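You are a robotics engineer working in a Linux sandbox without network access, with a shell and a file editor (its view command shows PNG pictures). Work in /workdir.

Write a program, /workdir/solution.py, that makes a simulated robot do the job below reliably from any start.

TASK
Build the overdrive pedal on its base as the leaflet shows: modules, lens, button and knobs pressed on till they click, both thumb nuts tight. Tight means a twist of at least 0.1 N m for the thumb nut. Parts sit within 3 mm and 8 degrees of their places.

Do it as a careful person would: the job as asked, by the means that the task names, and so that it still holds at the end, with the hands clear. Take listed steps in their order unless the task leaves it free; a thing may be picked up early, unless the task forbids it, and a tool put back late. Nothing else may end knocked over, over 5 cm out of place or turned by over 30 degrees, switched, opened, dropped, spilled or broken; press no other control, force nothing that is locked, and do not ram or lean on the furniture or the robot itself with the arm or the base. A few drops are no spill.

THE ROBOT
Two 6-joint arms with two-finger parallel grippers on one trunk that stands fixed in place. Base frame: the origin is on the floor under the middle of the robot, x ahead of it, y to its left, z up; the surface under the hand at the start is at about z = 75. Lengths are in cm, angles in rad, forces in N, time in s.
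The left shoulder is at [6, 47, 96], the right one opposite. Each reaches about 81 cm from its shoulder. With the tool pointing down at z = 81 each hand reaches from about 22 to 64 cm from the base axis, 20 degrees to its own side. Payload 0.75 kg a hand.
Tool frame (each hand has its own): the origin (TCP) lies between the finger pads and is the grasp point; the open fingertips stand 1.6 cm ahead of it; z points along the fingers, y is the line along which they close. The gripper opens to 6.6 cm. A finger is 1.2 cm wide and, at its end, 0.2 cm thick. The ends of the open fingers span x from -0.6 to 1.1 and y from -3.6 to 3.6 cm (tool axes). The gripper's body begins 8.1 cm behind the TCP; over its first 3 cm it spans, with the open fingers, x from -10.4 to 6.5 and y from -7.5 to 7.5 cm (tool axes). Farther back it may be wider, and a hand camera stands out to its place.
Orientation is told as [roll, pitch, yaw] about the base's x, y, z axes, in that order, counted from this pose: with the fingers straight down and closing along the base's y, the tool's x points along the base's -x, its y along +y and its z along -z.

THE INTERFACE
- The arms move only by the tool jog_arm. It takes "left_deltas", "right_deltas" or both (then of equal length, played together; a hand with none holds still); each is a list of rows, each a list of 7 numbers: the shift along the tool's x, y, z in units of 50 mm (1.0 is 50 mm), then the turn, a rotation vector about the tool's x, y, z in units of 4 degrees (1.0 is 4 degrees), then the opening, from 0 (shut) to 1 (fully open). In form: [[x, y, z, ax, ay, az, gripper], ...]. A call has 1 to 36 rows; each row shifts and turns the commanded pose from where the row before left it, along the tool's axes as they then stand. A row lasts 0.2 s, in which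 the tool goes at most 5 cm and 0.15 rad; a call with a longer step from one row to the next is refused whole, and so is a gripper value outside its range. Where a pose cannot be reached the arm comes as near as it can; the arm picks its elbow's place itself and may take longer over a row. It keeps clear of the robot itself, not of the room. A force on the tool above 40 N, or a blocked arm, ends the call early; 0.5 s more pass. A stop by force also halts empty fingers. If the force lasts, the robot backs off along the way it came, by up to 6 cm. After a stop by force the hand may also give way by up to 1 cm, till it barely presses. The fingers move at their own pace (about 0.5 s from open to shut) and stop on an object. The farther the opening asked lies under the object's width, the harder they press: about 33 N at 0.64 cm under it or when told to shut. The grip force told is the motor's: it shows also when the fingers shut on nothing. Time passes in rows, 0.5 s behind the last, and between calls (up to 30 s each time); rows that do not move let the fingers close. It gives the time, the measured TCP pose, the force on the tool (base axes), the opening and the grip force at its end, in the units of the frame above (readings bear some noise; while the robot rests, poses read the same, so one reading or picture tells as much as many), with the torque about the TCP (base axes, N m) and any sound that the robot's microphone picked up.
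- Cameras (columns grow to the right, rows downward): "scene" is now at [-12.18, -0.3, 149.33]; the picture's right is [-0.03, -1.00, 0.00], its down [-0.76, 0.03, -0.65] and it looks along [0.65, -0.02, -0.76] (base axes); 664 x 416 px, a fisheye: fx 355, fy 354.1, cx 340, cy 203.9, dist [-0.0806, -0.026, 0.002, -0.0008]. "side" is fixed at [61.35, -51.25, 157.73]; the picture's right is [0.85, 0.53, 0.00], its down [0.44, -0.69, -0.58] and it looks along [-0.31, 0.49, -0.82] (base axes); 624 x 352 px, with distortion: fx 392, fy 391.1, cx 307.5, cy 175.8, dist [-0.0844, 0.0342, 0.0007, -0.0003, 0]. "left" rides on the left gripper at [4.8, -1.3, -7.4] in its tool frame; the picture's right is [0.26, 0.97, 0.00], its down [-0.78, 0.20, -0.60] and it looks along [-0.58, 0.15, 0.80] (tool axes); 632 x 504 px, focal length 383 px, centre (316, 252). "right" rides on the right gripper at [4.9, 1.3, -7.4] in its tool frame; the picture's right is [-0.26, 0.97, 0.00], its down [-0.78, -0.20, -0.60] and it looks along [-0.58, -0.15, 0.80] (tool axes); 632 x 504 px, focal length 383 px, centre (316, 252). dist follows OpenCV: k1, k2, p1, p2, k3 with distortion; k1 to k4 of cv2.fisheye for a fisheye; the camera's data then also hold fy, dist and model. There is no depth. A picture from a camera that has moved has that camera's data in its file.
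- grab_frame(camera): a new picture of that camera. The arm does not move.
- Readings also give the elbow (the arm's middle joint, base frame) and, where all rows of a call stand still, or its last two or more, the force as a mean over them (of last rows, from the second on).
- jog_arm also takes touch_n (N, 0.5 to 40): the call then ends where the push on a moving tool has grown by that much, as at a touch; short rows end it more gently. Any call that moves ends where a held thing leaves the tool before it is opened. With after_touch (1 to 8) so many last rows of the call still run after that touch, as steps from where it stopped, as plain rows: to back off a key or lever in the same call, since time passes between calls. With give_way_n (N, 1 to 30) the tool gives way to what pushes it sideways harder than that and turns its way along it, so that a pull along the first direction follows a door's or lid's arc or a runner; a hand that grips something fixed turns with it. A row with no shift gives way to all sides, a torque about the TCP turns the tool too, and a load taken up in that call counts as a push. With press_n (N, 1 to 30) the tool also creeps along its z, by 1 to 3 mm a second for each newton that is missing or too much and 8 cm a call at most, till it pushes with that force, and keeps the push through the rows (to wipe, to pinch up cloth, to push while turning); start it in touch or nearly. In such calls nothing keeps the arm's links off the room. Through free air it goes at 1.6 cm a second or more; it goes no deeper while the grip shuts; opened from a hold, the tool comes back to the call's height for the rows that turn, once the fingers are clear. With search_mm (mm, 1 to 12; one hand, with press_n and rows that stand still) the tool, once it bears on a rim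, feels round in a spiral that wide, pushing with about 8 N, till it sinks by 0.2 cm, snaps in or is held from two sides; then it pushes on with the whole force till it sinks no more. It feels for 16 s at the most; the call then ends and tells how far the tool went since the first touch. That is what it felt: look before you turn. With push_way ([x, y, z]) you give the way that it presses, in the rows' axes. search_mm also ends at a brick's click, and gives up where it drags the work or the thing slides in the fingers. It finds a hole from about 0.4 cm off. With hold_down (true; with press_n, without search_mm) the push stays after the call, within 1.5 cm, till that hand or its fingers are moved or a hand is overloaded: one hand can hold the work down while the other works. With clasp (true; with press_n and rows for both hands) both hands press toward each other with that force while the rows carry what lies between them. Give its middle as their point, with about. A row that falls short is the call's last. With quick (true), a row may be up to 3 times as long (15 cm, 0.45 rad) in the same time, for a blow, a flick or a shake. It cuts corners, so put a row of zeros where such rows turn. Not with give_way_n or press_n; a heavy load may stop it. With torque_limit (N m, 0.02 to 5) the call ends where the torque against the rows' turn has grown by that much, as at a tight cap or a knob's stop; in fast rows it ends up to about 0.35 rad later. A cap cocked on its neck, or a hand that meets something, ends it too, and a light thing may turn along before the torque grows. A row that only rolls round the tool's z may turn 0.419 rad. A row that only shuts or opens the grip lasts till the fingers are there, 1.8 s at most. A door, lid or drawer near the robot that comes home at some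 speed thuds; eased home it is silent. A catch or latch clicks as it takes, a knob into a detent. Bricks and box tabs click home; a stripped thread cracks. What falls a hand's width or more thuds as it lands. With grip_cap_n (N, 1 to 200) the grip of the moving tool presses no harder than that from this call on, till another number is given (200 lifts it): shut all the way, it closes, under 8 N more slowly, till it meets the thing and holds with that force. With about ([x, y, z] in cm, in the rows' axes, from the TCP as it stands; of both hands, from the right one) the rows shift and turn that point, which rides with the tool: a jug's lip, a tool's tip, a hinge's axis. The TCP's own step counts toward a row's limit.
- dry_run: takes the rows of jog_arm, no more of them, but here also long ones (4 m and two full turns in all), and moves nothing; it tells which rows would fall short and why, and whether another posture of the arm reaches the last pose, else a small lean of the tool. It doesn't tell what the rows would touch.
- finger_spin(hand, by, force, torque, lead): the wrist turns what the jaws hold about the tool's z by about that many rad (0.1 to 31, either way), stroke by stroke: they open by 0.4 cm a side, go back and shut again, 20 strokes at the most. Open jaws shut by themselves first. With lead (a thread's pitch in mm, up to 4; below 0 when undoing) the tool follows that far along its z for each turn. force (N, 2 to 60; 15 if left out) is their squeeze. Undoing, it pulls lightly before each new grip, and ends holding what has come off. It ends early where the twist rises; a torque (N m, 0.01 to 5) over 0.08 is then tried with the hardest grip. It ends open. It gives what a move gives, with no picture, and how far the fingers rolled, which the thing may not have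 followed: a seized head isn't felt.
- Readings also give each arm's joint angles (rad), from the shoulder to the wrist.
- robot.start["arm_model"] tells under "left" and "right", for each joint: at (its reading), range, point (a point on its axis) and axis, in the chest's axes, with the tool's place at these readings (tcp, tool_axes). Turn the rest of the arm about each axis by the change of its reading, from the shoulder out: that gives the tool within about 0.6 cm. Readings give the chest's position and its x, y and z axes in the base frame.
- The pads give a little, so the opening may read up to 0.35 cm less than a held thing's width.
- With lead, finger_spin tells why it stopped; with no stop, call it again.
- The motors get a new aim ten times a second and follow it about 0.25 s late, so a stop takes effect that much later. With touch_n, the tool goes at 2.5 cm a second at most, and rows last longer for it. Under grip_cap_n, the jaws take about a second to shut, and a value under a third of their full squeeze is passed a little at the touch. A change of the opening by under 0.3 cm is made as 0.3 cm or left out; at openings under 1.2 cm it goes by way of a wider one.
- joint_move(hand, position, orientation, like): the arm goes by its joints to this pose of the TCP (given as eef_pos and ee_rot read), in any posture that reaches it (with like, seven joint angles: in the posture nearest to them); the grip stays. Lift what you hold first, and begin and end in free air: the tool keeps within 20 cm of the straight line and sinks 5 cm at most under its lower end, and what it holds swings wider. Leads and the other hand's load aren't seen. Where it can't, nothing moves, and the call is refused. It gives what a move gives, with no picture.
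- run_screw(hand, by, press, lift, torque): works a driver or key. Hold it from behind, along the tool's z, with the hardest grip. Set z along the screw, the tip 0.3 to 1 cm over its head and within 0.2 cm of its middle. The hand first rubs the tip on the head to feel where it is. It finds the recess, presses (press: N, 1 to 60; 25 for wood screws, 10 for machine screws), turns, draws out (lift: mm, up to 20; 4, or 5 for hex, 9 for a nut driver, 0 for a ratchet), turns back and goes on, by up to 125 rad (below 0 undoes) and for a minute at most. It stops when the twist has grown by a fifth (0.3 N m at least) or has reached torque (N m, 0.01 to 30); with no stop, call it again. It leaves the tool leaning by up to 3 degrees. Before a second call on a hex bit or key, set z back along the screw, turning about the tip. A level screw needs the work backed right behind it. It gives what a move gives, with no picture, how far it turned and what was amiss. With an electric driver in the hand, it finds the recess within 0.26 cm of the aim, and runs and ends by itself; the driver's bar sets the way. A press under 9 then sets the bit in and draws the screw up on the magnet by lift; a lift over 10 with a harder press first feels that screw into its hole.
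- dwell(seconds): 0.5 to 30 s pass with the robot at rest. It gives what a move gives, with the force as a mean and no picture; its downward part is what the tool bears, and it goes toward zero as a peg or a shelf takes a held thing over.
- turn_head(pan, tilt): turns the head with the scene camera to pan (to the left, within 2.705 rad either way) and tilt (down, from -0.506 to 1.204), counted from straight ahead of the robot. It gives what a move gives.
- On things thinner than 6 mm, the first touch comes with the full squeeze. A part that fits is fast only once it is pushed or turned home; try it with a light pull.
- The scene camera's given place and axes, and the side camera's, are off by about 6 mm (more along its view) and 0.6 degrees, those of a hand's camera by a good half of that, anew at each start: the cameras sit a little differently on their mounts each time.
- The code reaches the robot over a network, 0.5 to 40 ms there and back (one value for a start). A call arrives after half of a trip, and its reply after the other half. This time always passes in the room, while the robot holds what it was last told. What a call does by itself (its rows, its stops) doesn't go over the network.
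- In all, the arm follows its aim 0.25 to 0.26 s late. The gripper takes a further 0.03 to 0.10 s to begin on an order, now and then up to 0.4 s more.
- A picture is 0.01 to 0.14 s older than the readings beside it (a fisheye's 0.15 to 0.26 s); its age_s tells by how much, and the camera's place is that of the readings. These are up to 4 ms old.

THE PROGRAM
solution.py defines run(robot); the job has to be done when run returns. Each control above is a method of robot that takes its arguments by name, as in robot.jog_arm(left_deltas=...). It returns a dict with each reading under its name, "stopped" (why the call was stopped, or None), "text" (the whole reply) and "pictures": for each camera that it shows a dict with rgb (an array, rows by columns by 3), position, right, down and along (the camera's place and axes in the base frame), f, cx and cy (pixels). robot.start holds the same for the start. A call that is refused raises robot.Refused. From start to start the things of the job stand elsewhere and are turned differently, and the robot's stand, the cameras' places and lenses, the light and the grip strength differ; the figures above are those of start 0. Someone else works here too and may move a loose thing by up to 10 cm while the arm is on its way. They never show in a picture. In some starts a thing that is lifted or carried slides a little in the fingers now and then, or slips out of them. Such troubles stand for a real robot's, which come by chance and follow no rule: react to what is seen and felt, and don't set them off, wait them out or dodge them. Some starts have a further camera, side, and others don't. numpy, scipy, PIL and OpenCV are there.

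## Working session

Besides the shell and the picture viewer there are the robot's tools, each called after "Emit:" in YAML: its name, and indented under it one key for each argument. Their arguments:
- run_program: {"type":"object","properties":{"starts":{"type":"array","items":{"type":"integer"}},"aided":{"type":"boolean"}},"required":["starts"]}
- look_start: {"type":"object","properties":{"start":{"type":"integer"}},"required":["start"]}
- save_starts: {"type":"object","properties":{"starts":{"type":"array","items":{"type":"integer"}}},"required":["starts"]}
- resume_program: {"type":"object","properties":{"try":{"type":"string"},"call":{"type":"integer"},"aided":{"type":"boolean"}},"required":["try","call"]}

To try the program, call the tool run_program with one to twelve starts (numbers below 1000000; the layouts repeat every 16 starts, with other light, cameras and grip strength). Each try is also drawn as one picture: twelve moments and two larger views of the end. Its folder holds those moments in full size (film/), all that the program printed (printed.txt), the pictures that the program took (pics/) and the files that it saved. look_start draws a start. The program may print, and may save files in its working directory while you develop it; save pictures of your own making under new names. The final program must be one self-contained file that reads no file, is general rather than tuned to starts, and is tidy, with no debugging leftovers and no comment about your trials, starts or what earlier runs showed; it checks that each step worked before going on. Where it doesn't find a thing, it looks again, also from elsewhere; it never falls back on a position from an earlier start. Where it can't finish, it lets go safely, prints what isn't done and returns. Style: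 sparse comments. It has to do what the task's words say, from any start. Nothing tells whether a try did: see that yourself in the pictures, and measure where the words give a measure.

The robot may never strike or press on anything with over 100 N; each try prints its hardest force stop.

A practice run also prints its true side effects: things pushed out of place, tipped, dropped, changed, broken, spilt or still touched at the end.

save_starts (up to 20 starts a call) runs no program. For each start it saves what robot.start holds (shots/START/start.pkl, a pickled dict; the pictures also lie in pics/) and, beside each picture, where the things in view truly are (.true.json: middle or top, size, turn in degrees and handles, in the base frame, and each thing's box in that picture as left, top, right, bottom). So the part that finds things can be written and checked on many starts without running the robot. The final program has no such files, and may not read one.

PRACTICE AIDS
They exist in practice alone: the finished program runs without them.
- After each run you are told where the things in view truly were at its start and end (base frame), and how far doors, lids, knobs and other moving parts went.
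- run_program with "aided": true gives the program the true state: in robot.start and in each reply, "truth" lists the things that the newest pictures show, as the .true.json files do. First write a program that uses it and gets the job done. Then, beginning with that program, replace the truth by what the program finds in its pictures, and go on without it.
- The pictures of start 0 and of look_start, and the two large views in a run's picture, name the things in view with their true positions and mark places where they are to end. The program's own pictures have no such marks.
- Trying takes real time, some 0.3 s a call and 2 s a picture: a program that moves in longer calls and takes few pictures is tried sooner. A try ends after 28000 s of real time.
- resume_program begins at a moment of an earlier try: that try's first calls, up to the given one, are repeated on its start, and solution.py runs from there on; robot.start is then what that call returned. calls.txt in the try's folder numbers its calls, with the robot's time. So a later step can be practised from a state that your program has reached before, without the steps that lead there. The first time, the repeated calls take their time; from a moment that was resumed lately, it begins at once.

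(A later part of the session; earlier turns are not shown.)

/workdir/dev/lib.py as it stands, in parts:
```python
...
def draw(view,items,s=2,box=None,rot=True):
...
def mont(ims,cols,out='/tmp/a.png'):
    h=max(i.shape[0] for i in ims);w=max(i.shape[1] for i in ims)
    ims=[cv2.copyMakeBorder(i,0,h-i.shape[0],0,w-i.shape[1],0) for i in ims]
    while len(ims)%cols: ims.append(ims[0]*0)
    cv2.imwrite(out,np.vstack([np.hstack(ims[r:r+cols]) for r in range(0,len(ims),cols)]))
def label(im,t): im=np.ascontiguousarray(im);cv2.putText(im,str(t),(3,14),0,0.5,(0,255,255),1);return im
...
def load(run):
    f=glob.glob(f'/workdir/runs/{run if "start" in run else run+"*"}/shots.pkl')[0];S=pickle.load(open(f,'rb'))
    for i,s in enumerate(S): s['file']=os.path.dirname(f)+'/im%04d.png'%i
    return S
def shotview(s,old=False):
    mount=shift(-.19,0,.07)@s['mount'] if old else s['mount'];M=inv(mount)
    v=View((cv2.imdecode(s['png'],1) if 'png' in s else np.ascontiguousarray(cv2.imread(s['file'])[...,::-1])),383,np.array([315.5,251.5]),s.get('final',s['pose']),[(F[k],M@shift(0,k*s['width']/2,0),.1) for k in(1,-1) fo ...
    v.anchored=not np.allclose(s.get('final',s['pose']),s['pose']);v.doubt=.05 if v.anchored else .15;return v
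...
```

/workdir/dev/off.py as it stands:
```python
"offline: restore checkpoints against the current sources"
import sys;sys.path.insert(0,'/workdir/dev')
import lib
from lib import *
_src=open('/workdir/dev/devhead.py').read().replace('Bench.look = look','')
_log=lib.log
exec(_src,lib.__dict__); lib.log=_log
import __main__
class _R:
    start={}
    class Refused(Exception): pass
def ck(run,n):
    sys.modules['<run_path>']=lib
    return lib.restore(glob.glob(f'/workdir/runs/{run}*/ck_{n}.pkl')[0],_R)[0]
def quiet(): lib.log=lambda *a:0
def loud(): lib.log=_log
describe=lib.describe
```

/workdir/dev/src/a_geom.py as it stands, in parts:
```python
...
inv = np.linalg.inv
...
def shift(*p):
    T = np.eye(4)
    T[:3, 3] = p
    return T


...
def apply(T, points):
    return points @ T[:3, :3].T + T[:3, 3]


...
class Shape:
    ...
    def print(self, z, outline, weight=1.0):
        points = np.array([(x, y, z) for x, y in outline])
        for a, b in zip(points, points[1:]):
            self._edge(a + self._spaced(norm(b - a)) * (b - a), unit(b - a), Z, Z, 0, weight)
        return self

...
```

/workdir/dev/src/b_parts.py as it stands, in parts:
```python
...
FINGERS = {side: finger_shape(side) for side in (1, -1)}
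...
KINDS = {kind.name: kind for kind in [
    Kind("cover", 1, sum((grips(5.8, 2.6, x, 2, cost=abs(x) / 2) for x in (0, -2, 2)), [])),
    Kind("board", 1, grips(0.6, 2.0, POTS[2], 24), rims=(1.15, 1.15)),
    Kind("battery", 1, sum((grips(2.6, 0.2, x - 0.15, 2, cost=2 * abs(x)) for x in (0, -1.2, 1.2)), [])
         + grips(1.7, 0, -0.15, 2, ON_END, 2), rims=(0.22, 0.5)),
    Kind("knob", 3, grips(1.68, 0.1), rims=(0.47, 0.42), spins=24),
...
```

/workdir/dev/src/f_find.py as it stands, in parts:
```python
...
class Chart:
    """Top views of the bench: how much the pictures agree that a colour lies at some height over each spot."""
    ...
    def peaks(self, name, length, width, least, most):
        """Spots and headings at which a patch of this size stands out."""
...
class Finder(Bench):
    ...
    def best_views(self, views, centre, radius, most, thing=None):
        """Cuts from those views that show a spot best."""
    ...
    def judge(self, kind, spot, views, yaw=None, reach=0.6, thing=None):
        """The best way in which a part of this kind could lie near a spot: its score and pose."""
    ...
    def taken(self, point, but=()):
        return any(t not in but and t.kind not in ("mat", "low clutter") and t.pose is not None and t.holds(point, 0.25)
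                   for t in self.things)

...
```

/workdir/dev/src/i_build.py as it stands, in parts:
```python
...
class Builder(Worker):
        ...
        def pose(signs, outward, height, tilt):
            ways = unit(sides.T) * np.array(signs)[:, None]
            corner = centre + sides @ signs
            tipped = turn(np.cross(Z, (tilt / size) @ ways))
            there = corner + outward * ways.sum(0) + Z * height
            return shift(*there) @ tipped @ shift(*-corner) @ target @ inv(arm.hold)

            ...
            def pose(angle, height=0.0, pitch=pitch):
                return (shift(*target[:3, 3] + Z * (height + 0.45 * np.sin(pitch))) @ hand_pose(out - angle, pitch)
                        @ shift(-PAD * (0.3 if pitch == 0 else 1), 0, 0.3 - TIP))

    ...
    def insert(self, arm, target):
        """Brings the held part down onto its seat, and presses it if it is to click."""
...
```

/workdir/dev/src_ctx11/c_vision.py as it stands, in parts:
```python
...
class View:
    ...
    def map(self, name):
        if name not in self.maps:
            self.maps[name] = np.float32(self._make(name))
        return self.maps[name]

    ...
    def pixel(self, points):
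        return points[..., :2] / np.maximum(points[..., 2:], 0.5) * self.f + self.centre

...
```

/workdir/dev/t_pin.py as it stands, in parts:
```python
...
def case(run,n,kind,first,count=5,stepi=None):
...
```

View /tmp/a.png

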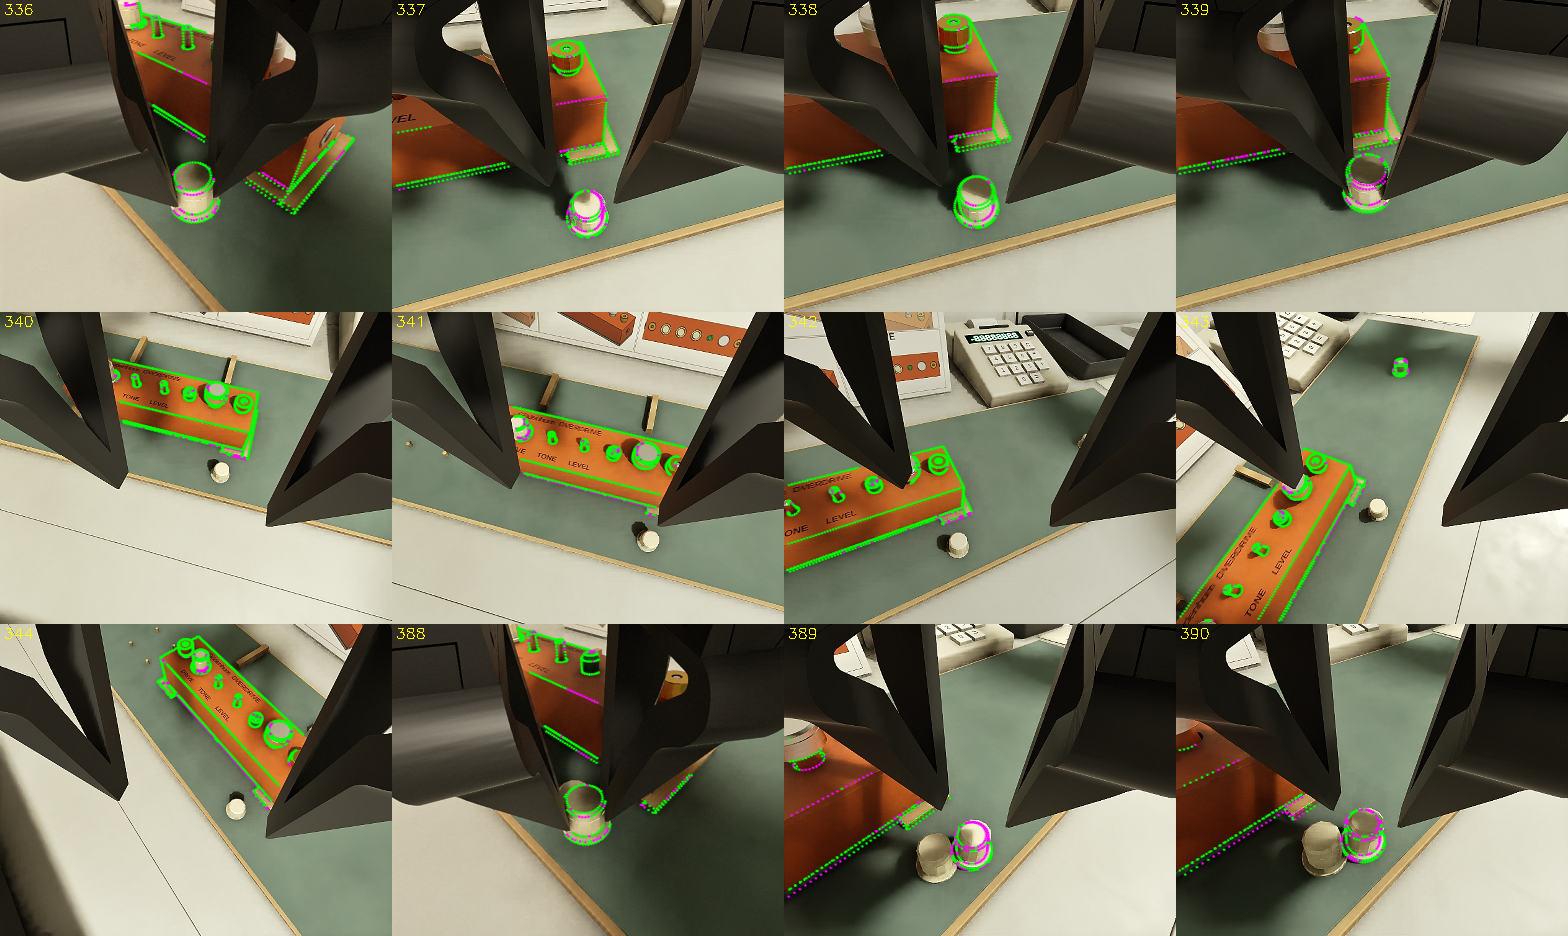

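```bash
cd /workdir; cat dev/t_pin.py; cat dev/lib.py; sed -n 1,125p dev/src/c_vision.py
```

```text
from off import *
import time
def case(run,n,kind,first,count=5,stepi=None):
    b=ck(run,n);S=load(run);b.step=STEPS[n if stepi is None else stepi]
    V=[shotview(s) for s in S[first:first+count]]
    last=S[first+count]['things']
    assert len(last)==len(b.things),(len(last),len(b.things))
    for t,(k,P) in zip(b.things,last): t.pose=P
    w=[t for t in b.things if t.kind==kind and t.pose is None][:1]
    print('==',run,kind,len(w));t0=time.time();b.find(w,V);print('   step',w[0].step and STEPS.index(w[0].step),round(time.time()-t0),'s')
    return b,V,w[0]
if __name__=='__main__':
    for r,p in ((91,91),(92,103),(94,98),(97,125),(98,94),(100,97),(101,112),(102,95)): case(f'044_start{r}',3,'board',p)
    case('044_start95',0,'long spacer',47);case('044_start96',8,'short spacer',273)
import os
os.environ["OMP_NUM_THREADS"]=os.environ["OPENBLAS_NUM_THREADS"]="1"
import glob,pickle,os
_d=os.path.dirname(__file__)
for _f in sorted(glob.glob(_d+'/src/*.py')): exec(compile(open(_f).read(),_f,'exec'))
np.set_printoptions(precision=3,suppress=True,linewidth=220)
def rpy_(r): return turn(Z*r[2])@turn(Y*r[1])@turn(X*r[0])@np.diag([-1.,1,-1,1])
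def toolpose(r,h): return shift(*r[h+'_eef_pos'])@rpy_(r[h+'_ee_rot'])
def campose(p): return axes_pose(p['position'],[p['right'],p['down'],p['along']])
def draw(view,items,s=2,box=None,rot=True):
    "items: (shape,T cam frame)"
    im=cv2.resize(view.rgb[...,::-1],None,fx=s,fy=s,interpolation=cv2.INTER_CUBIC)
    for sh,T in items:
        t=Trace(view,sh,T,[(a,b,0) for a,b in items if b is not T]).search(3)
        if not len(t.uv): continue
        tr=t.pull(T,1.5)[2]
        for u,w in zip((t.uv+.5)*s-.5,tr): cv2.circle(im,tuple(int(v*16) for v in u),10 if s<3 else 16,(0,255,0) if w>0.35 else (255,0,255),-1,cv2.LINE_AA,4)
    if box is not None:
        b=[int(v*s) for v in box];pad=cv2.copyMakeBorder(im,1000,1000,1000,1000,0);im=pad[b[1]+1000:b[1]+1000+int((box[3]-box[1])*s),b[0]+1000:b[0]+1000+int((box[2]-box[0])*s)]
    return cv2.rotate(im,cv2.ROTATE_180) if rot else im
def mont(ims,cols,out='/tmp/a.png'):
    h=max(i.shape[0] for i in ims);w=max(i.shape[1] for i in ims)
    ims=[cv2.copyMakeBorder(i,0,h-i.shape[0],0,w-i.shape[1],0) for i in ims]
    while len(ims)%cols: ims.append(ims[0]*0)
    cv2.imwrite(out,np.vstack([np.hstack(ims[r:r+cols]) for r in range(0,len(ims),cols)]))
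def label(im,t): im=np.ascontiguousarray(im);cv2.putText(im,str(t),(3,14),0,0.5,(0,255,255),1);return im
def mkview(pic,r,h):
    M=inv(campose(pic))@toolpose(r,h);w=r[h+'_grip_width']
    return View(pic['rgb'],383,np.array([315.5,251.5]),campose(pic),[(F[s],M@shift(0,s*w/2,0),.35) for s in(1,-1) for F in(FINGERS,KNUCKLES)],(lambda t:np.array([-.1,-.16]) if t is None else t)(mat_tint(pic['rgb'])))
def fill(view,shape,T,lab,val=None):
    for c,p in sorted(zip(shape.corners,shape.paints),key=lambda a:-norm(apply(T,a[0].mean(0)))-100*(np.ptp(a[0][:,0])>15)):
        q=apply(T,c);q=q[q[:,2]>1]
        if len(q)>2: cv2.fillConvexPoly(lab,cv2.convexHull(np.clip(view.pixel(q),-3000,3000).astype(np.int32)),p if val is None else val)
def truthpose(t):
    n=t['name'].split()[-1];n={'spacer':t['name']}.get(n,n);T=shift(*t['centre'])@turn(Z*t['yaw']*DEG)@turn(Y*t['tilt']*DEG)
    if n in('board','cover'): T[2,3]=t['foot_top_z'][0]
    return n,T
def log(*a): print(*[round(float(x),2) if isinstance(x,(float,np.floating)) else x for x in a])
class Fake:
    "kinematic stand-in for offline checks"
    class Refused(Exception): pass
    def __init__(s,start): s.start=start
def load(run):
    f=glob.glob(f'/workdir/runs/{run if "start" in run else run+"*"}/shots.pkl')[0];S=pickle.load(open(f,'rb'))
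    for i,s in enumerate(S): s['file']=os.path.dirname(f)+'/im%04d.png'%i
    return S
def shotview(s,old=False):
    mount=shift(-.19,0,.07)@s['mount'] if old else s['mount'];M=inv(mount)
    v=View((cv2.imdecode(s['png'],1) if 'png' in s else np.ascontiguousarray(cv2.imread(s['file'])[...,::-1])),383,np.array([315.5,251.5]),s.get('final',s['pose']),[(F[k],M@shift(0,k*s['width']/2,0),.1) for k in(1,-1) for F in(FINGERS,KNUCKLES)],s['balance'])
    v.anchored=not np.allclose(s.get('final',s['pose']),s['pose']);v.doubt=.05 if v.anchored else .15;return v
def survey(run):
    S=load(run);cal=pickle.load(open(glob.glob(f'/workdir/runs/{run}/cal.pkl')[0],'rb'))
    from types import SimpleNamespace as NS
    st=pickle.load(open('/workdir/shots/%d/start.pkl'%(int(run.split('start')[1])%16),'rb'));st.update(cal['start'])
    b=Planner(Fake(st));b.base=Thing('base',cal['base'],BASE);b.things=[b.base];V=[];truth={}
    for i,s in enumerate(S):
        k=s['arm']=='right'
        for t in s['truth'] or []: truth[(t['name'],)+tuple(np.round(t['centre'][:2]))]=t
        if not np.allclose(s['mount'],cal['mounts'][k]): continue
        v=shotview(s,old=int(run[:3])<=12);v.i=i
        if v.anchored: v.pose=cal['base']@inv(s['things'][0][1])@v.pose if i+1>=len(S) else cal['base']@inv(S[i+1]['things'][0][1])@v.pose
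        else: v.pose=b.arms[k].tool(s['q'],s['slack'],cal['errors'][k])@s['mount']
        V.append(v)
    real=shift(round((cal['base'][0,3]-2.7)/5)*5+2.7,round(cal['base'][1,3]/5)*5,76.33)@turn(-Z*90*DEG)
    return b,V,[(n,cal['base']@inv(real)@T) for n,T in map(truthpose,[t for t in truth.values() if 'yaw' in t and 'tilt' in t])]


# ---------------------------------------------------------------- fitting shapes to pictures

def sample(image, uv):
    uv = uv.astype(np.float32)
    return cv2.remap(image, uv[..., 0], uv[..., 1], cv2.INTER_LINEAR, borderMode=cv2.BORDER_REPLICATE)


def shrunk(image, factor):
    return cv2.resize(image, None, fx=1 / factor, fy=1 / factor, interpolation=cv2.INTER_AREA)


def ramp(x, low, high):
    return np.clip((x - low) / (high - low), 0, 1)


def tints(rgb):
    logs = np.log(rgb + 6)
    return logs[..., 0] - logs[..., 1], logs[..., 2] - logs[..., 1]


def mat_tint(rgb):
    """The tint of the grey-green mat in a picture, or None; it serves as the white balance."""
    small = shrunk(rgb, 4).astype(np.float32)
    a, b = tints(small[small[..., 1] > 45])
    green = (a < -0.03) & (a > -0.35) & (b < 0.1) & (b > -0.4) & (a + b < -0.13)
    if green.sum() < 800:
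        return None
    a, b = a[green], b[green]
    near = abs(a - np.median(a)) < 0.03
    return np.array([np.median(a[near]), np.median(b[near])]) if near.sum() > 500 else None


# hue, its leeway, and the saturation from which a colour counts
HUES = {"wood": (-60, 22, 0.17), "brass": (-74, 17, 0.4), "yellow": (-82, 17, 0.35), "orange": (-42, 20, 0.4),
        "red": (-7, 17, 0.45), "green": (-142, 25, 0.35), "blue": (112, 30, 0.35)}
RING = {"white": 0.4, "black": 0.7}


class View:
    """A picture with its camera's pose, and the shapes (in the camera's frame) that may hide things in it."""

    def __init__(self, rgb, f, centre, pose, screens, balance):
        self.rgb, self.f, self.centre, self.pose, self.screens, self.balance = rgb, f, centre, pose, screens, balance
        self.size = np.array(rgb.shape[1::-1])
        self.maps, self.whole, self.light = {}, None, None
        self.doubt, self.anchored = 0.15, False

    def cut(self, low, high, shrink=1):
        """A part of the picture, or a smaller copy, as a view of its own."""
        low = np.clip(low, 0, self.size - 16).astype(int)
        high = np.clip(high, low + 16, self.size).astype(int)
        rgb = shrunk(self.rgb[low[1]:high[1], low[0]:high[0]], shrink)
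        centre = (self.centre - low + 0.5) / shrink - 0.5
        part = View(rgb, self.f / shrink, centre, self.pose, self.screens, self.balance)
        part.whole, part.doubt = self.whole or self, self.doubt
        return part

    def around(self, point, radius):
        p = apply(inv(self.pose), point)
        reach = 1.3 * radius * self.f / max(p[2] - radius / 2, 2) + 12
        return self.cut(self.pixel(p) - reach, self.pixel(p) + reach)

    def brightness(self):
        """How bright the mat is in the whole picture."""
        if self.light is None:
            small = self.cut((0, 0), self.size, 4)
            (a, b), bright = np.array(tints(small.map("smooth"))) - self.balance[:, None, None], small.rgb.max(2)
            mat = (abs(a) < 0.04) & (abs(b) < 0.1) & (bright > 35) & (small.map("clear") > 0)
            self.light = np.median(bright[mat]) if mat.sum() > 200 else 90
        return self.light

    def map(self, name):
        if name not in self.maps:
            self.maps[name] = np.float32(self._make(name))
        return self.maps[name]

    def _make(self, name):
        if name == "smooth":
            return cv2.GaussianBlur(self.rgb.astype(np.float32), (0, 0), 0.6)
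        smooth = self.map("smooth")
        if name == "clear":
            clear = np.ones(self.size[::-1], np.uint8)
            for shape, T, grow in self.screens:
                for corners in shape.corners:
                    self.fill(clear, apply(T, corners + grow * unit(corners - corners.mean(0))), 0)
            return clear
        if name == "edges":
            soft = cv2.GaussianBlur(smooth, (0, 0), 0.7)
            scale = (2.5 + 0.04 * soft.mean(2))[..., None] * 8
            gx, gy = cv2.Sobel(soft, -1, 1, 0) / scale, cv2.Sobel(soft, -1, 0, 1) / scale
            xx, xy, yy = (gx * gx).sum(2), (gx * gy).sum(2), (gy * gy).sum(2)
            field = np.dstack([xx - yy, 2 * xy]) / (xx + yy + np.sqrt(xx + yy) + 0.3)[..., None]
            return field * self.map("clear")[..., None]
        if name == "knots":
            edges, blur = self.map("edges"), self.f / 55
            aligned = norm(cv2.GaussianBlur(edges, (0, 0), blur), axis=2)
            return 6 * (cv2.GaussianBlur(norm(edges, axis=2), (0, 0), blur) - aligned)
        if name == "tone":
            a, b = tints(cv2.GaussianBlur(smooth, (0, 0), 0.7))
            bright = smooth.max(2) / (self.whole or self).brightness()
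            return np.stack([a - self.balance[0] - 0.15, b - self.balance[1] - 0.05, bright])
        a, b, bright = self.map("tone")
        colour, hue = np.hypot(a, b), np.arctan2(b, a) / DEG
        if name in HUES:
            centre, leeway, least = HUES[name]
            off = abs(wrap(hue - centre, 360))
            return ramp(colour, 0.6 * least, 1.4 * least) * ramp(off, 1.5 * leeway, 0.7 * leeway)
        grey = ramp(a, -0.11, -0.04) * ramp(a, 0.22, 0.12)
        if name == "mat":
            return ramp(abs(a + 0.14), 0.1, 0.05) * ramp(abs(b + 0.1), 0.26, 0.16)
        if name == "black":
            return ramp(bright, 0.7, 0.4) * ramp(colour, 0.45, 0.25) * np.maximum(grey, ramp(bright, 0.2, 0.1))
        if name == "navy":
            return ramp(bright, 1.1, 0.7) * ramp(b - 0.4 * a, 0.04, 0.14) * ramp(colour, 0.8, 0.55)
        if name == "cream":
            return grey * ramp(b, -0.03, -0.1) * ramp(b, -0.65, -0.45) * ramp(bright, 0.25, 0.5)
        return grey * ramp(b, -0.34, -0.18) * ramp(b, 0.3, 0.2) * ramp(bright, 0.4, 0.7)

    def pixel(self, points):
        return points[..., :2] / np.maximum(points[..., 2:], 0.5) * self.f + self.centre

    def fill(self, image, corners, value, origin=0):
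        """Draws the convex solid with these corners (camera frame)."""
```

```bash
cd /workdir/dev; cat > /tmp/t.py <<'EOF'
import sys;sys.path.insert(0,'/workdir/dev')
from t_pin import *
b,V,w=case('046_start118',15,'knob',340)
ch=Chart(b,V,0.7,{'cream','knots'},[t for t in b.things if t.kind=='cover'])
for s,y in ch.peaks('cream',2.22,2.22,0.05,14): print(s, b.taken(s), len(b.best_views(V,s,1.4,5)))
print([ (t.kind,t.pose[:3,3].round(1)) for t in b.things if t.pose is not None and t.kind=='knob'])
ims=[]
for v in V[:4]:
    ims.append(np.hstack([v.rgb[::-1,::-1,::-1],np.uint8(np.dstack([v.map('cream')]*3)*255)[::-1,::-1]]))
    uv=v.pixel(apply(inv(v.pose),np.array([40.4,1.4,77.6]))).astype(int); print(v.map('tone')[:,uv[1],uv[0]],v.balance)
im=np.vstack([np.hstack(ims[:2]),np.hstack(ims[2:])]);im=cv2.resize(im,None,fx=.6,fy=.6)
c=np.uint8(np.dstack([ch.votes['cream']]*3)*255)[::-1,::-1];c=cv2.resize(c,(im.shape[1],int(c.shape[0]*im.shape[1]/c.shape[1])))
cv2.imwrite('/tmp/a.png',np.vstack([im,c]))
print(b.judge(KINDS['knob'],np.array([40.4,1.4,76.6]),b.best_views(V,np.array([40.4,1.4,76.6]),1.4,5),None,1.2))
EOF
python /tmp/t.py
```

```text
== 046_start118 knob 1
  rival knob 0.41 [ 61.08 -11.76  76.71] [0. 0. 1.] 
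  rival knob 0.17 [47.71 10.05 81.23] [-0.  0.  1.] PIN
  rival knob 0.16 [47.73 13.36 81.25] [-0.  0.  1.] PIN
   step None 2 s
[47.37 16.45 80.97] True 0
[59.8   3.08 76.51] True 3
[59.96 22.48 76.51] False 3
[ 47.65 -21.15  76.51] True 1
[44.4  -0.75 76.51] False 3
[ 60.03 -12.72  76.51] False 2
[55.8   3.27 76.51] True 3
[59.78 12.48 76.51] False 5
[ 60.64 -16.72  75.61] False 2
[40.8   1.64 76.51] False 5
[ 60.06 -26.52  76.51] False 2
[59.81 -2.52 76.51] False 3
[44.16 21.05 76.51] False 1
[37.56 20.03 75.61] False 3
[('knob', array([ 47.6, -21.8,  76.7])), ('knob', array([47.6, 16.7, 81.3]))]
[-0.01 -0.01  1.76] [-0.11 -0.19]
[-0.01 -0.01  1.78] [-0.11 -0.19]
[-0.01 -0.01  1.75] [-0.11 -0.19]
[-0.01 -0.01  1.81] [-0.11 -0.19]
(np.float64(0.8081143204910687), array([[ 1.  ,  0.  , -0.  , 41.  ],
       [-0.  ,  1.  ,  0.  ,  1.18],
       [ 0.  , -0.  ,  1.  , 76.71],
       [ 0.  ,  0.  ,  0.  ,  1.  ]]))
```

View /tmp/a.png

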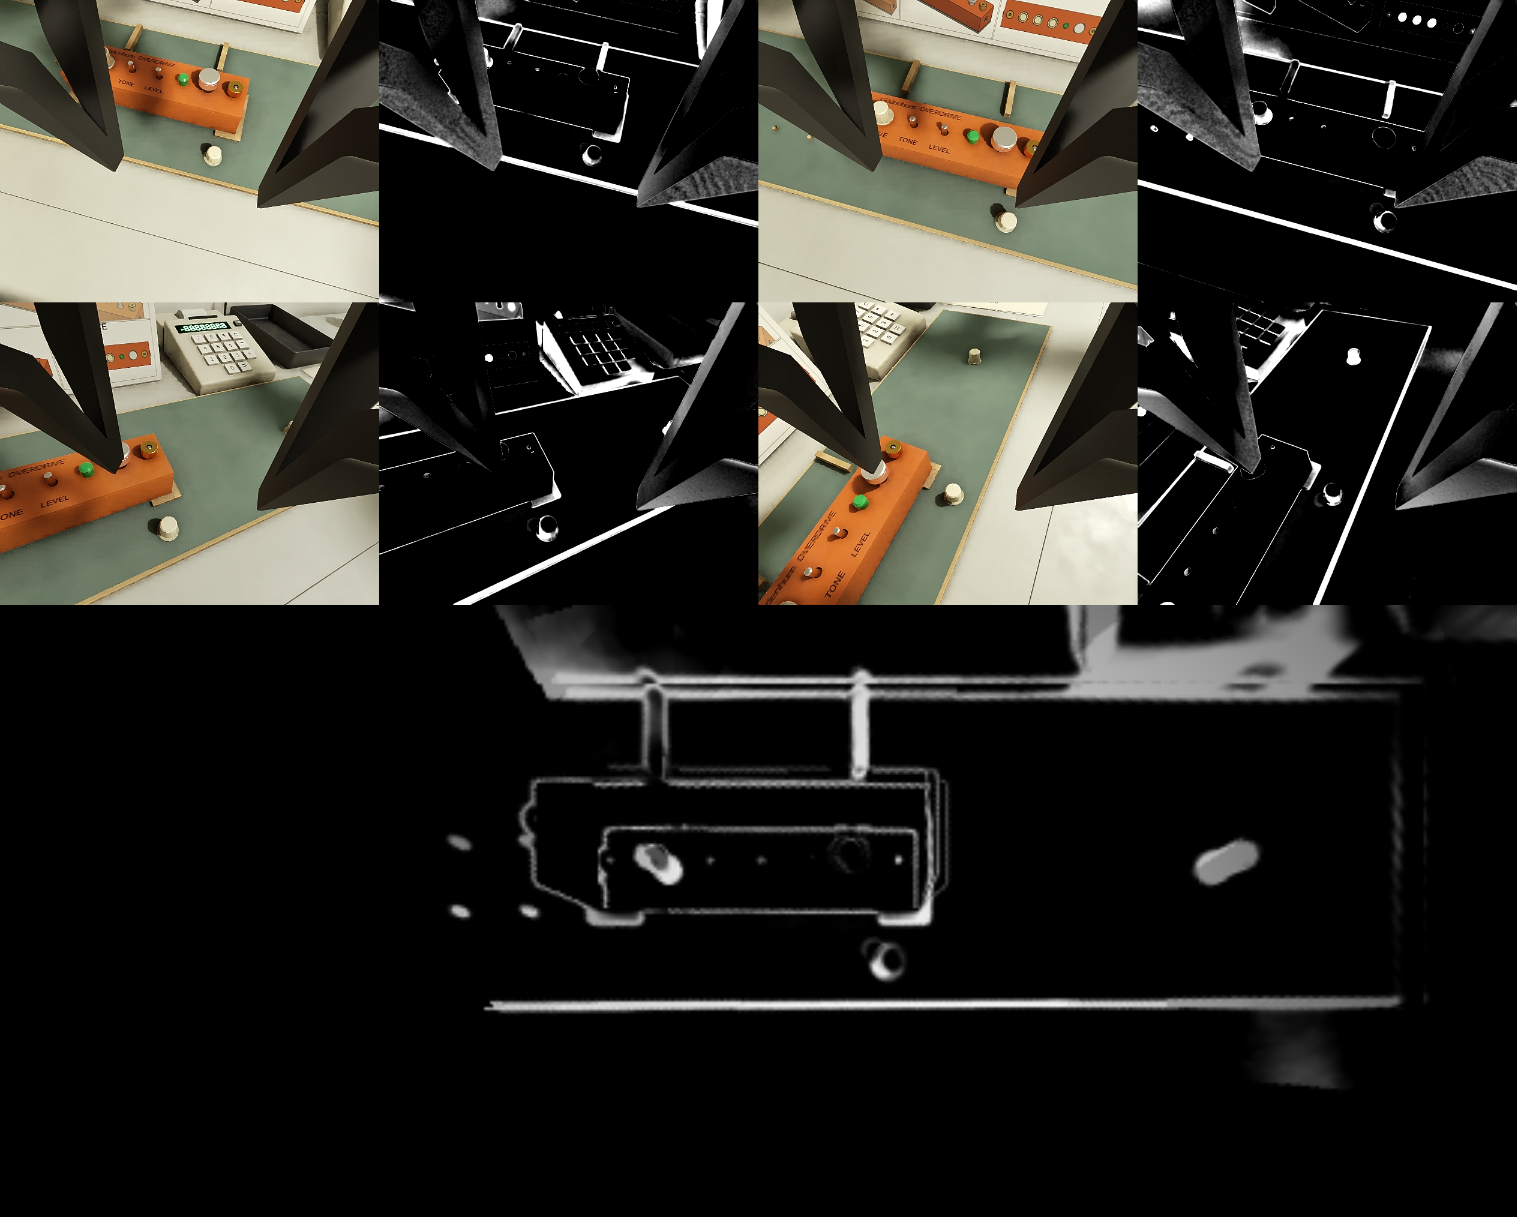

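```bash
cd /workdir/dev; cat > /tmp/t2.py <<'EOF'
import sys;sys.path.insert(0,'/workdir/dev')
from lib import *
S=load('046_start124');ims=[]
for i in (14,15,16,1,2,3):
    s=S[i];v=shotview(s);v.screens=[];M=inv(s['mount']);print(i,s['arm'],s['width'],s['balance'])
    ims.append(label(draw(v,[(FINGERS[k],M@shift(0,k*s['width']/2,0)) for k in(1,-1)],0.85),i))
mont(ims,3)
EOF
python /tmp/t2.py; sed -n 125,305p src/c_vision.py
```

```text
14 right 2.42 [-0.12 -0.13]
15 right 4.23 [-0.12 -0.13]
16 right 6.61 [-0.12 -0.13]
1 left 2.34 [-0.12 -0.13]
2 left 4.17 [-0.12 -0.13]
3 left 6.54 [-0.12 -0.13]
        """Draws the convex solid with these corners (camera frame)."""
        ahead = corners[:, 2] > 0.6
        if ahead.any() and not ahead.all():
            a, b = corners[ahead][:, None], corners[~ahead][None]
            cuts = a + (b - a) * (a[..., 2:] - 0.6) / (a[..., 2:] - b[..., 2:])
            corners = np.vstack([corners[ahead], cuts.reshape(-1, 3)])
        if ahead.any():
            hull = cv2.convexHull(((self.pixel(corners) - origin) * 16).astype(np.int32))
            cv2.fillConvexPoly(image, hull, value, shift=4)

    def on_plane(self, uv, z):
        ray = self.pose[:3, :3] @ np.r_[(uv - self.centre) / self.f, 1]
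        return self.pose[:3, 3] + ray * (z - self.pose[2, 3]) / min(ray[2], -0.02)

    def shows(self, points, others=(), border=5):
        """Which points (camera frame) are inside the picture and not hidden."""
        uv = self.pixel(points)
        seen = (points[:, 2] > 2) & ((uv > border) & (uv < self.size - 1 - border)).all(1)
        for shape, T, grow in self.screens + list(others):
            if seen.any():
                back = inv(T)
                seen[seen] = ~shape.hides(back[:3, 3], apply(back, points[seen]), grow)
        return seen

    def window(self, name, low, size):
        image = self.map(name)
        out = np.zeros((size[1], size[0]) + image.shape[2:], np.float32)
        a, b = np.clip(low, 0, self.size), np.clip(low + size, 0, self.size)
        if (b > a).all():
            out[a[1] - low[1]:b[1] - low[1], a[0] - low[0]:b[0] - low[0]] = image[a[1]:b[1], a[0]:b[0]]
        return out

    def match(self, shape, pose, radius):
        """How well a shape's edges and colours match the picture, for shifts of up to radius pixels."""
        T = inv(self.pose) @ pose
        trace, nothing = Trace(self, shape, T, bare=True), np.zeros((2 * radius + 1,) * 2, np.float32)
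        if len(trace.uv) < 8 or apply(T, shape.middle)[2] < 3:
            return nothing
        low = np.maximum(trace.uv.min(0).astype(int) - 5, -radius)
        size = np.minimum(trace.uv.max(0).astype(int) + 6, self.size + radius) - low
        if (size < 4).any():
            return nothing
        at = np.round(trace.uv - low).astype(int)
        inside = ((at >= 0) & (at < size)).all(1)
        nx, ny = trace.normal.T
        stencil = np.zeros((size[1], size[0], 2), np.float32)
        np.add.at(stencil, (at[inside, 1], at[inside, 0]),
                  (np.c_[nx * nx - ny * ny, 2 * nx * ny] * trace.weight[:, None] / trace.weight.sum())[inside])
        frame = low - radius, size + 2 * radius
        score = cv2.matchTemplate(self.window("edges", *frame), stencil, cv2.TM_CCORR)
        labels = np.full(size[::-1], 255, np.uint8)
        for corners, paint in zip(shape.corners, shape.paints):
            self.fill(labels, apply(T, corners), paint, low)
        paints, clear = np.bincount(labels.ravel(), minlength=256)[:255], self.window("clear", *frame)
        for paint in np.flatnonzero(paints):
            body = np.uint8(labels == paint)
            ring = np.float32(cv2.dilate(body, np.ones((9, 9))) - cv2.dilate(body, np.ones((3, 3))))
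            stencil = np.float32(body / body.sum() - RING.get(PAINTS[paint], 1) * ring / (ring.sum() + 1))
            score += (cv2.matchTemplate(self.window(PAINTS[paint], *frame) * clear, stencil, cv2.TM_CCORR)
                      * 0.6 * np.sqrt(paints[paint]) / np.sqrt(paints).sum())
        return score

    def scan(self, shape, pose, radius):
        """The best match when the shape slides at its height, and its pose there."""
        _, best, _, spot = cv2.minMaxLoc(self.match(shape, pose, radius))
        centre = apply(pose, shape.middle)
        uv = self.pixel(apply(inv(self.pose), centre)) + spot - radius
        return best, shift(*self.on_plane(uv, centre[2]) - centre) @ pose

    def blobs(self, name, least):
        """Centres and areas of the patches of a colour."""
        mask = cv2.morphologyEx(np.uint8(self.map(name) * self.map("clear") > 0.5), cv2.MORPH_OPEN, np.ones((2, 2)))
        _, _, stats, centres = cv2.connectedComponentsWithStats(mask)
        return [(c, area) for c, area in zip(centres[1:], stats[1:, 4]) if area >= least]


def slide(views, shape, pose, reach, plane=(X, Y), reluctance=0.0):
    """Slides a shape in a plane, by up to reach, to where it matches all the views best."""
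    steps = np.arange(-int(reach / 0.06), int(reach / 0.06) + 1) * 0.06
    moves = np.stack(np.meshgrid(steps, steps), -1) @ np.array(plane)
    total = -reluctance * norm(moves, axis=-1)
    for view in views:
        uv = view.pixel(apply(inv(view.pose), apply(pose, shape.middle) + moves))
        uv -= uv[len(steps) // 2, len(steps) // 2]
        radius = int(min(abs(uv).max(), 80)) + 1
        total += sample(cv2.dilate(view.match(shape, pose, radius), np.ones((3, 3))), uv + radius) / len(views)
    return total.max(), shift(*moves.reshape(-1, 3)[total.argmax()]) @ pose


class Trace:
    """The visible edge points of a shape in one view, and the picture's edges near them."""

    def __init__(self, view, shape, T, others=(), bare=False):
        self.view, self.shape = view, shape
        P, along, out, weight, paint = shape.outline(inv(T)[:3, 3])
        index = np.flatnonzero(weight > 0)
        index = index[~shape.hides(inv(T)[:3, 3], P[index]) & (apply(T, P[index])[:, 2] > 2)]
        whole = weight[index].sum()
        self.index = index = index if bare else index[view.shows(apply(T, P[index]), others)]
        self.share = weight[index].sum() / (whole + 1e-9)
        self.points, self.paint = P[index], paint[index].astype(int)
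        self.uv = view.pixel(apply(T, self.points))
        run = (view.pixel(apply(T, self.points + 0.01 * along[index])) - self.uv) * 100
        self.along = unit(run)
        self.normal = self.along[:, ::-1] * (1, -1)
        outward = ((view.pixel(apply(T, self.points + 0.01 * out[index])) - self.uv) * self.normal).sum(1)
        self.normal[outward < 0] *= -1
        self.rim = abs(outward) > 1e-9
        self.weight = weight[index] * np.minimum(1, norm(run, axis=1) * min(shape.step, 0.15) / 3)

    def search(self, reach, keep=5):
        """Finds the strongest colour steps across each edge point, within reach pixels."""
        s = np.arange(-reach - 1, reach + 1.1, 0.5)
        line = self.uv[:, None] + s[:, None] * self.normal[:, None]
        if not len(line):
            self.offset = self.strength = np.zeros((0, keep))
            return self
        colour = sum(sample(self.view.map("smooth"), line + k * self.along[:, None]) for k in (-1, 0, 1)) / 3
        step = norm(colour[:, 2:] - colour[:, :-2], axis=2)
        level = colour[:, 1:-1].mean(2)
        a, b, c = step[:, :-2], step[:, 1:-1], step[:, 2:]
        contrast = b / (2.5 + 0.05 * level[:, 1:-1])
        peak = (b > a) & (b >= c)
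        strength = np.where(peak, contrast ** 2 / (1 + contrast ** 2) * (1 + 0.25 * np.log1p(contrast)), 0)
        for paint in np.unique(self.paint[self.rim]):
            if PAINTS[paint] not in ("metal", "chrome", "white"):
                rows = self.rim & (self.paint == paint)
                like = np.pad(sample(self.view.map(PAINTS[paint]), line[rows]), ((0, 0), (3, 3)), "edge")
                strength[rows] *= np.clip(0.7 + 0.6 * (like[:, :-10] - like[:, 10:]), 0.2, 1.15)
        offset = s[2:-2] + 0.25 * (a - c) / np.minimum(a - 2 * b + c, -1e-6) * (strength > 0)
        best = np.argsort(-strength * np.exp(-0.5 * (offset / reach) ** 2), axis=1)[:, :keep]
        self.offset, self.strength = np.take_along_axis(offset, best, 1), np.take_along_axis(strength, best, 1)
        return self

    def pull(self, T, width):
        """The misfit in pixels, its slope for a twist of the shape, and how far each point is trusted."""
        Q = apply(T, self.points)
        at = ((self.view.pixel(Q) - self.uv) * self.normal).sum(1)
        miss = self.offset - at[:, None]
        belief = self.strength ** 2 / (1 + (miss / width) ** 2) ** 2
        best = belief.argmax(1)[:, None]
        miss = np.take_along_axis(miss, best, 1)[:, 0]
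        trust = np.take_along_axis(np.minimum(self.strength, 1), best, 1)[:, 0] / (1 + (miss / width) ** 2) ** 2
        g = np.c_[self.normal, -(self.normal * Q[:, :2]).sum(1) / Q[:, 2]] * self.view.f / Q[:, 2:] @ T[:3, :3]
        return miss, np.c_[g, np.cross(self.points, g)], trust

    def support(self, T):
        """The share of the visible edges that the picture bears out."""
        return (self.pull(T, 1.5)[2] * self.weight).sum() / (self.weight.sum() + 3)


class Fit:
    """Moves shapes until their edges lie on those of the pictures.

    terms lists (view, shape); place(x) gives each shape's pose in its camera's frame; x has the prior spread sigma.
    """

    def __init__(self, terms, place, sigma, reach=(6, 3), x=None, hiding=lambda view: [], faith=1.0):
        sigma = np.asarray(sigma, float)
        x = np.zeros(len(sigma)) if x is None else x
        for width in reach:
            poses = place(x)
            self.traces = []
            for (view, shape), T in zip(terms, poses):
                others = [(s, U, 0) for (v, s), U in zip(terms, poses) if v is view and U is not T]
                self.traces.append(Trace(view, shape, T, hiding(view) + others).search(width))
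            backs = [inv(T) for T in poses]
            chain = slope(lambda y: np.array([untwist(B @ T) for B, T in zip(backs, place(y))]), x)[1]
            for soft in np.geomspace(max(width * 0.6, 1), max(width * 0.2, 0.8), 6):
                self.info, push = np.zeros((len(x), len(x))), -x / sigma ** 2
                for trace, T, C in zip(self.traces, place(x), chain):
                    miss, J, trust = trace.pull(T, soft)
                    weighted = J.T * (faith * trace.weight * trust / (0.4 + 0.35 * soft) ** 2)
                    self.info += C.T @ weighted @ J @ C
                    push += C.T @ weighted @ miss
                self.cov = inv(self.info + np.diag(sigma ** -2.0))
                x = x + self.cov @ push
        self.x, self.poses = x, place(x)
        self.support = [trace.support(T) for trace, T in zip(self.traces, self.poses)]
        self.seen = [trace.weight.sum() for trace in self.traces]
        self.merit = np.dot(self.support, self.seen) / (sum(self.seen) + 1e-9)
```

View /tmp/a.png

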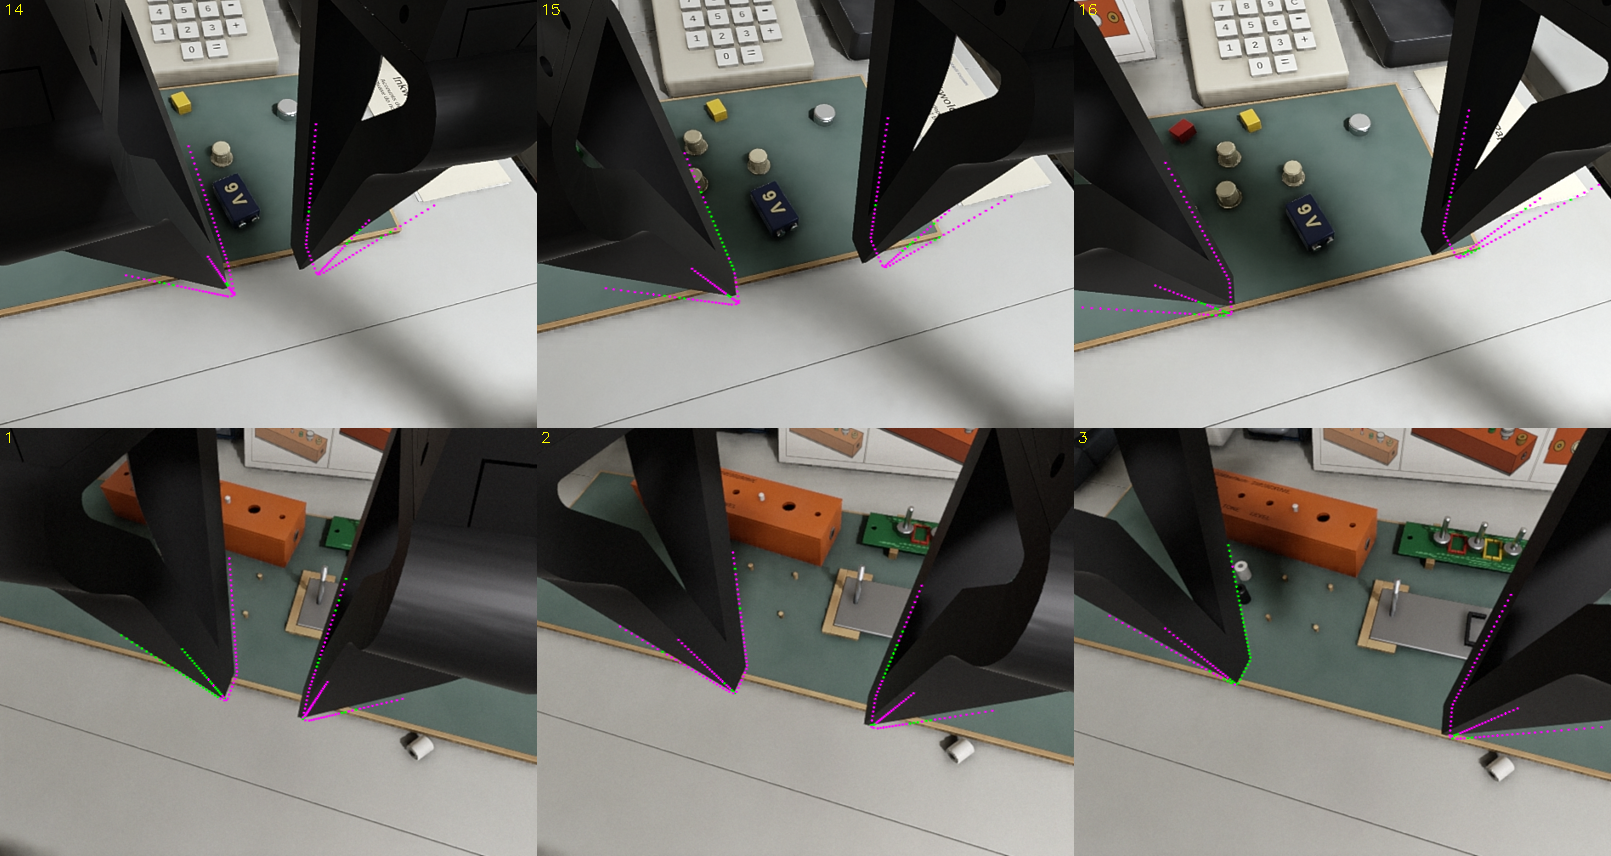

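```bash
cd /workdir/dev; cat ../runs/0{37,40,41,42,43,44,45,46}_start*/log.txt | grep "] mount " | sed 's/.*mount [a-z]* \[//; s/\].*//' | python -c "
import sys,numpy as np
a=np.array([[float(x) for x in l.split()] for l in sys.stdin]);print(a.shape,a.mean(0).round(3),a.std(0).round(3),a.min(0),a.max(0))"; sed -n 1,140p src/d_arm.py
```

```text
(182, 6) [ 0.01   0.017  0.07   0.002 -0.     0.001] [0.207 0.202 0.436 0.005 0.005 0.004] [-0.49 -0.55 -0.99 -0.01 -0.01 -0.01] [0.55 0.59 1.09 0.01 0.01 0.01]


# ---------------------------------------------------------------- the arms

class Trouble(Exception):
    """A step did not go as planned."""


class Lost(Trouble):
    """A part is not where it was thought to be."""

    def __init__(self, thing):
        super().__init__(f"the {thing.kind} went missing")
        self.thing = thing


def hand_pose(yaw, pitch=0.0):
    """Fingers down, the camera looking toward yaw; pitch swings the fingers that way."""
    return turn(Z * yaw) @ turn(Y * (np.pi - pitch))


class Arm:
    JOINTS = [0, 1, 3, 4, 5, 6]
    FRICTION = np.array([4.4, 11.5, 6.5, 2, 2, 3]) * 1e-3     # how far a joint trails its aim
    SAG = np.array([0, -7, -4.3, 0, 0, 0]) * 1e-3
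    STIFFNESS = np.array([44, 182, 220, 28, 80, 10]) * 100   # N cm per rad
    GRAIN = np.repeat((0.01, 0.01 * DEG), 3)                 # what the robot rounds its rows to
    PLAY = np.array([1, 1, 1, 1.5, 2, 7]) * 1e-3
    WOBBLE = np.array([1, 1, 1.5, 1.5, 2, 3]) * 1e-3         # what the calibration cannot foresee
    # errors: joint offsets, bending under weight, play in the gears, the shoulder's and the flange's pose
    USUAL = np.r_[np.zeros(6), 0, -0.008, -0.017, 0, -0.008, 0, -PLAY * (0.8, 0.5, 0.5, 0.5, 0.8, 0.9), np.zeros(12)]
    SPREAD = np.r_[0.02, 0.025, 0.03, 0.045, 0.045, 0.06, 1e-4, 0.008, 0.01, 0.012, 0.012, 0.01, PLAY * 0.5,
                   0.15, 0.15, 0.15, 0.006, 0.006, 0.002, 0.15, 0.1, 0.2, 0.005, 0.005, 0.005]

    def __init__(self, robot, name):
        self.robot, self.name, self.side = robot, name, 1 if name == "left" else -1
        model, start = robot.start["arm_model"][name], robot.start
        chest = axes_pose(start["chest position"], start["chest axes"])
        self.at, self.range = (np.array(model[key])[self.JOINTS] for key in ("at", "range"))
        self.pivots = apply(chest, np.array(model["point"])[self.JOINTS])
        self.axes = unit(np.array(model["axis"])[self.JOINTS] @ chest[:3, :3].T)
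        self.flange = chest @ axes_pose(model["tcp"], model["tool_axes"])
        self.shoulder = self.pivots[1]
        links = np.diff(np.vstack([self.pivots[[1, 2, 4]], self.flange[:3, 3]]), axis=0)
        self.upper, self.fore, self.reach = norm(links, axis=1)
        self.zero = self.at - self.geometric(self.flange)
        self.errors, self.slack, self.trim = self.USUAL.copy(), np.zeros(6), np.eye(4)
        self.q, self.opening, self.held, self.hold, self.clasp = self.at, 6.6, None, None, 0
        self.read(start)
        self.lag, self.friction, self.gain = self.SAG, self.FRICTION, 0.7
        self.aim, self.anchored, self.clicked, self.popped = self.q + self.lag, False, False, False
        picture = start["pictures"][name]
        camera = axes_pose(picture["position"], [picture[key] for key in ("right", "down", "along")])
        self.mount = inv(self.chain(self.q)[0]) @ camera
        self.balance = np.array([-0.12, -0.13])

    def chain(self, q):
        """The tool's pose as the motors tell it, and each joint's axis and a point on it."""
        T, axes, pivots = np.eye(4), np.empty((6, 3)), np.empty((6, 3))
        for i, (axis, pivot, angle) in enumerate(zip(self.axes, self.pivots, q - self.at)):
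            axes[i], pivots[i] = T[:3, :3] @ axis, T[:3, :3] @ pivot + T[:3, 3]
            step = turn(axis * angle)
            step[:3, 3] = pivot - step[:3, :3] @ pivot
            T = T @ step
        return T @ self.flange, axes, pivots

    def tool(self, q=None, slack=None, errors=None):
        """Where the tool truly is."""
        q, slack = (self.q if q is None else q), (self.slack if slack is None else slack)
        e = self.errors if errors is None else errors
        T, axes, pivots = self.chain(q)
        arm = apply(T, np.array([-1.5, 0, -10])) - pivots
        lever = (axes[:, 0] * arm[:, 1] - axes[:, 1] * arm[:, 0]) / 30
        T = self.chain(q + e[:6] + e[6:12] * lever + e[12:18] * slack)[0]
        T = shift(*self.shoulder) @ twist(e[18:24]) @ shift(*-self.shoulder) @ T @ twist(e[24:])
        return self.trim @ T if errors is None else T

    def wrist(self, T):
        return T[..., :3, 3] - self.reach * T[..., :3, 2] - self.shoulder

    def stretch(self, T):
        return norm(self.wrist(T))

    def geometric(self, T):
        """The joint angles of an ideal arm whose tool is at T."""
        wrist = self.wrist(T)
        d, a, b = np.clip(norm(wrist), 5, self.upper + self.fore - 0.01), self.upper, self.fore
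        waist = np.arctan2(wrist[1], wrist[0])
        shoulder = np.arccos(wrist[2] / norm(wrist)) - np.arccos((a * a + d * d - b * b) / (2 * a * d))
        elbow = np.pi - np.arccos((a * a + b * b - d * d) / (2 * a * b))
        M = (turn(Z * waist) @ turn(Y * (shoulder + elbow))).T @ T
        roll, spin = np.arctan2(M[1, 2], M[0, 2]), np.arctan2(M[2, 1], -M[2, 0])
        return np.array([-self.side * waist, shoulder, elbow, -self.side * roll, lean(M), -self.side * spin])

    def rough_joints(self, T):
        return self.geometric(T) + self.zero

    def reaches(self, T, stretch=58.8, spare=0.1):
        q, spare = self.rough_joints(T) - self.errors[:6], spare * np.array([1, 0.4, 1, 1, 1, 1])
        if not (24 < self.stretch(T) < stretch and q[4] > 0.3 and abs(q[3]) < 1.7
                and (q > self.range[:, 0] + spare).all() and (q < self.range[:, 1] - spare).all()):
            return False
        return TRUNK.distance(apply(self.chain(q)[0], PALMS[self.side].points) - self.shoulder * (1, 0, 1)) > 0.4

    def refine(self, T, q, pose_of):
        for _ in range(8):
            here, axes, pivots = self.chain(q)
            miss = gap(pose_of(q), T)
            J = np.vstack([np.cross(axes, here[:3, 3] - pivots).T, axes.T * 20])
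            q = q + np.linalg.solve(J.T @ J + 1e-3 * np.eye(6), J.T @ (miss * (1, 1, 1, 20, 20, 20)))
            if norm(miss) < 1e-3:
                break
        return q

    def joints(self, T, slack=None):
        T = shift(*unit(self.wrist(T)) * min(60 - self.stretch(T), 0)) @ T
        return self.refine(T, self.rough_joints(T) - self.errors[:6], lambda q: self.tool(q, slack))

    @property
    def bears(self):
        """Whether the tool presses down on something."""
        return self.force[2] > 8

    def read(self, reply):
        roll, pitch, yaw = reply[self.name + "_ee_rot"]
        T = shift(*reply[self.name + "_eef_pos"]) @ turn(Z * yaw) @ turn(Y * pitch) @ turn(X * roll) @ turn(Y * np.pi)
        q = np.array(reply[self.name + "_joint angles"])[self.JOINTS]
        self.q = (q + self.refine(T, q, lambda q: self.chain(q)[0])) / 2
        self.reply, self.width = reply, reply[self.name + "_grip_width"]
        self.force = np.array(reply[self.name + "_wrist_force"])
        self.torque = np.array(reply[self.name + "_ft_torque"])  # dev
        if self.held:
            self.held.pose = self.tool() @ self.hold

    def play(self, poses, aim, **options):
        """Plays one row for each pose on the way to this aim; tells whether the arm was stopped."""
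        T, rows = self.chain(self.aim)[0], []
        for pose in poses:
            row = np.round(untwist(inv(T) @ pose) / self.GRAIN) * self.GRAIN
            T = T @ twist(row)
```

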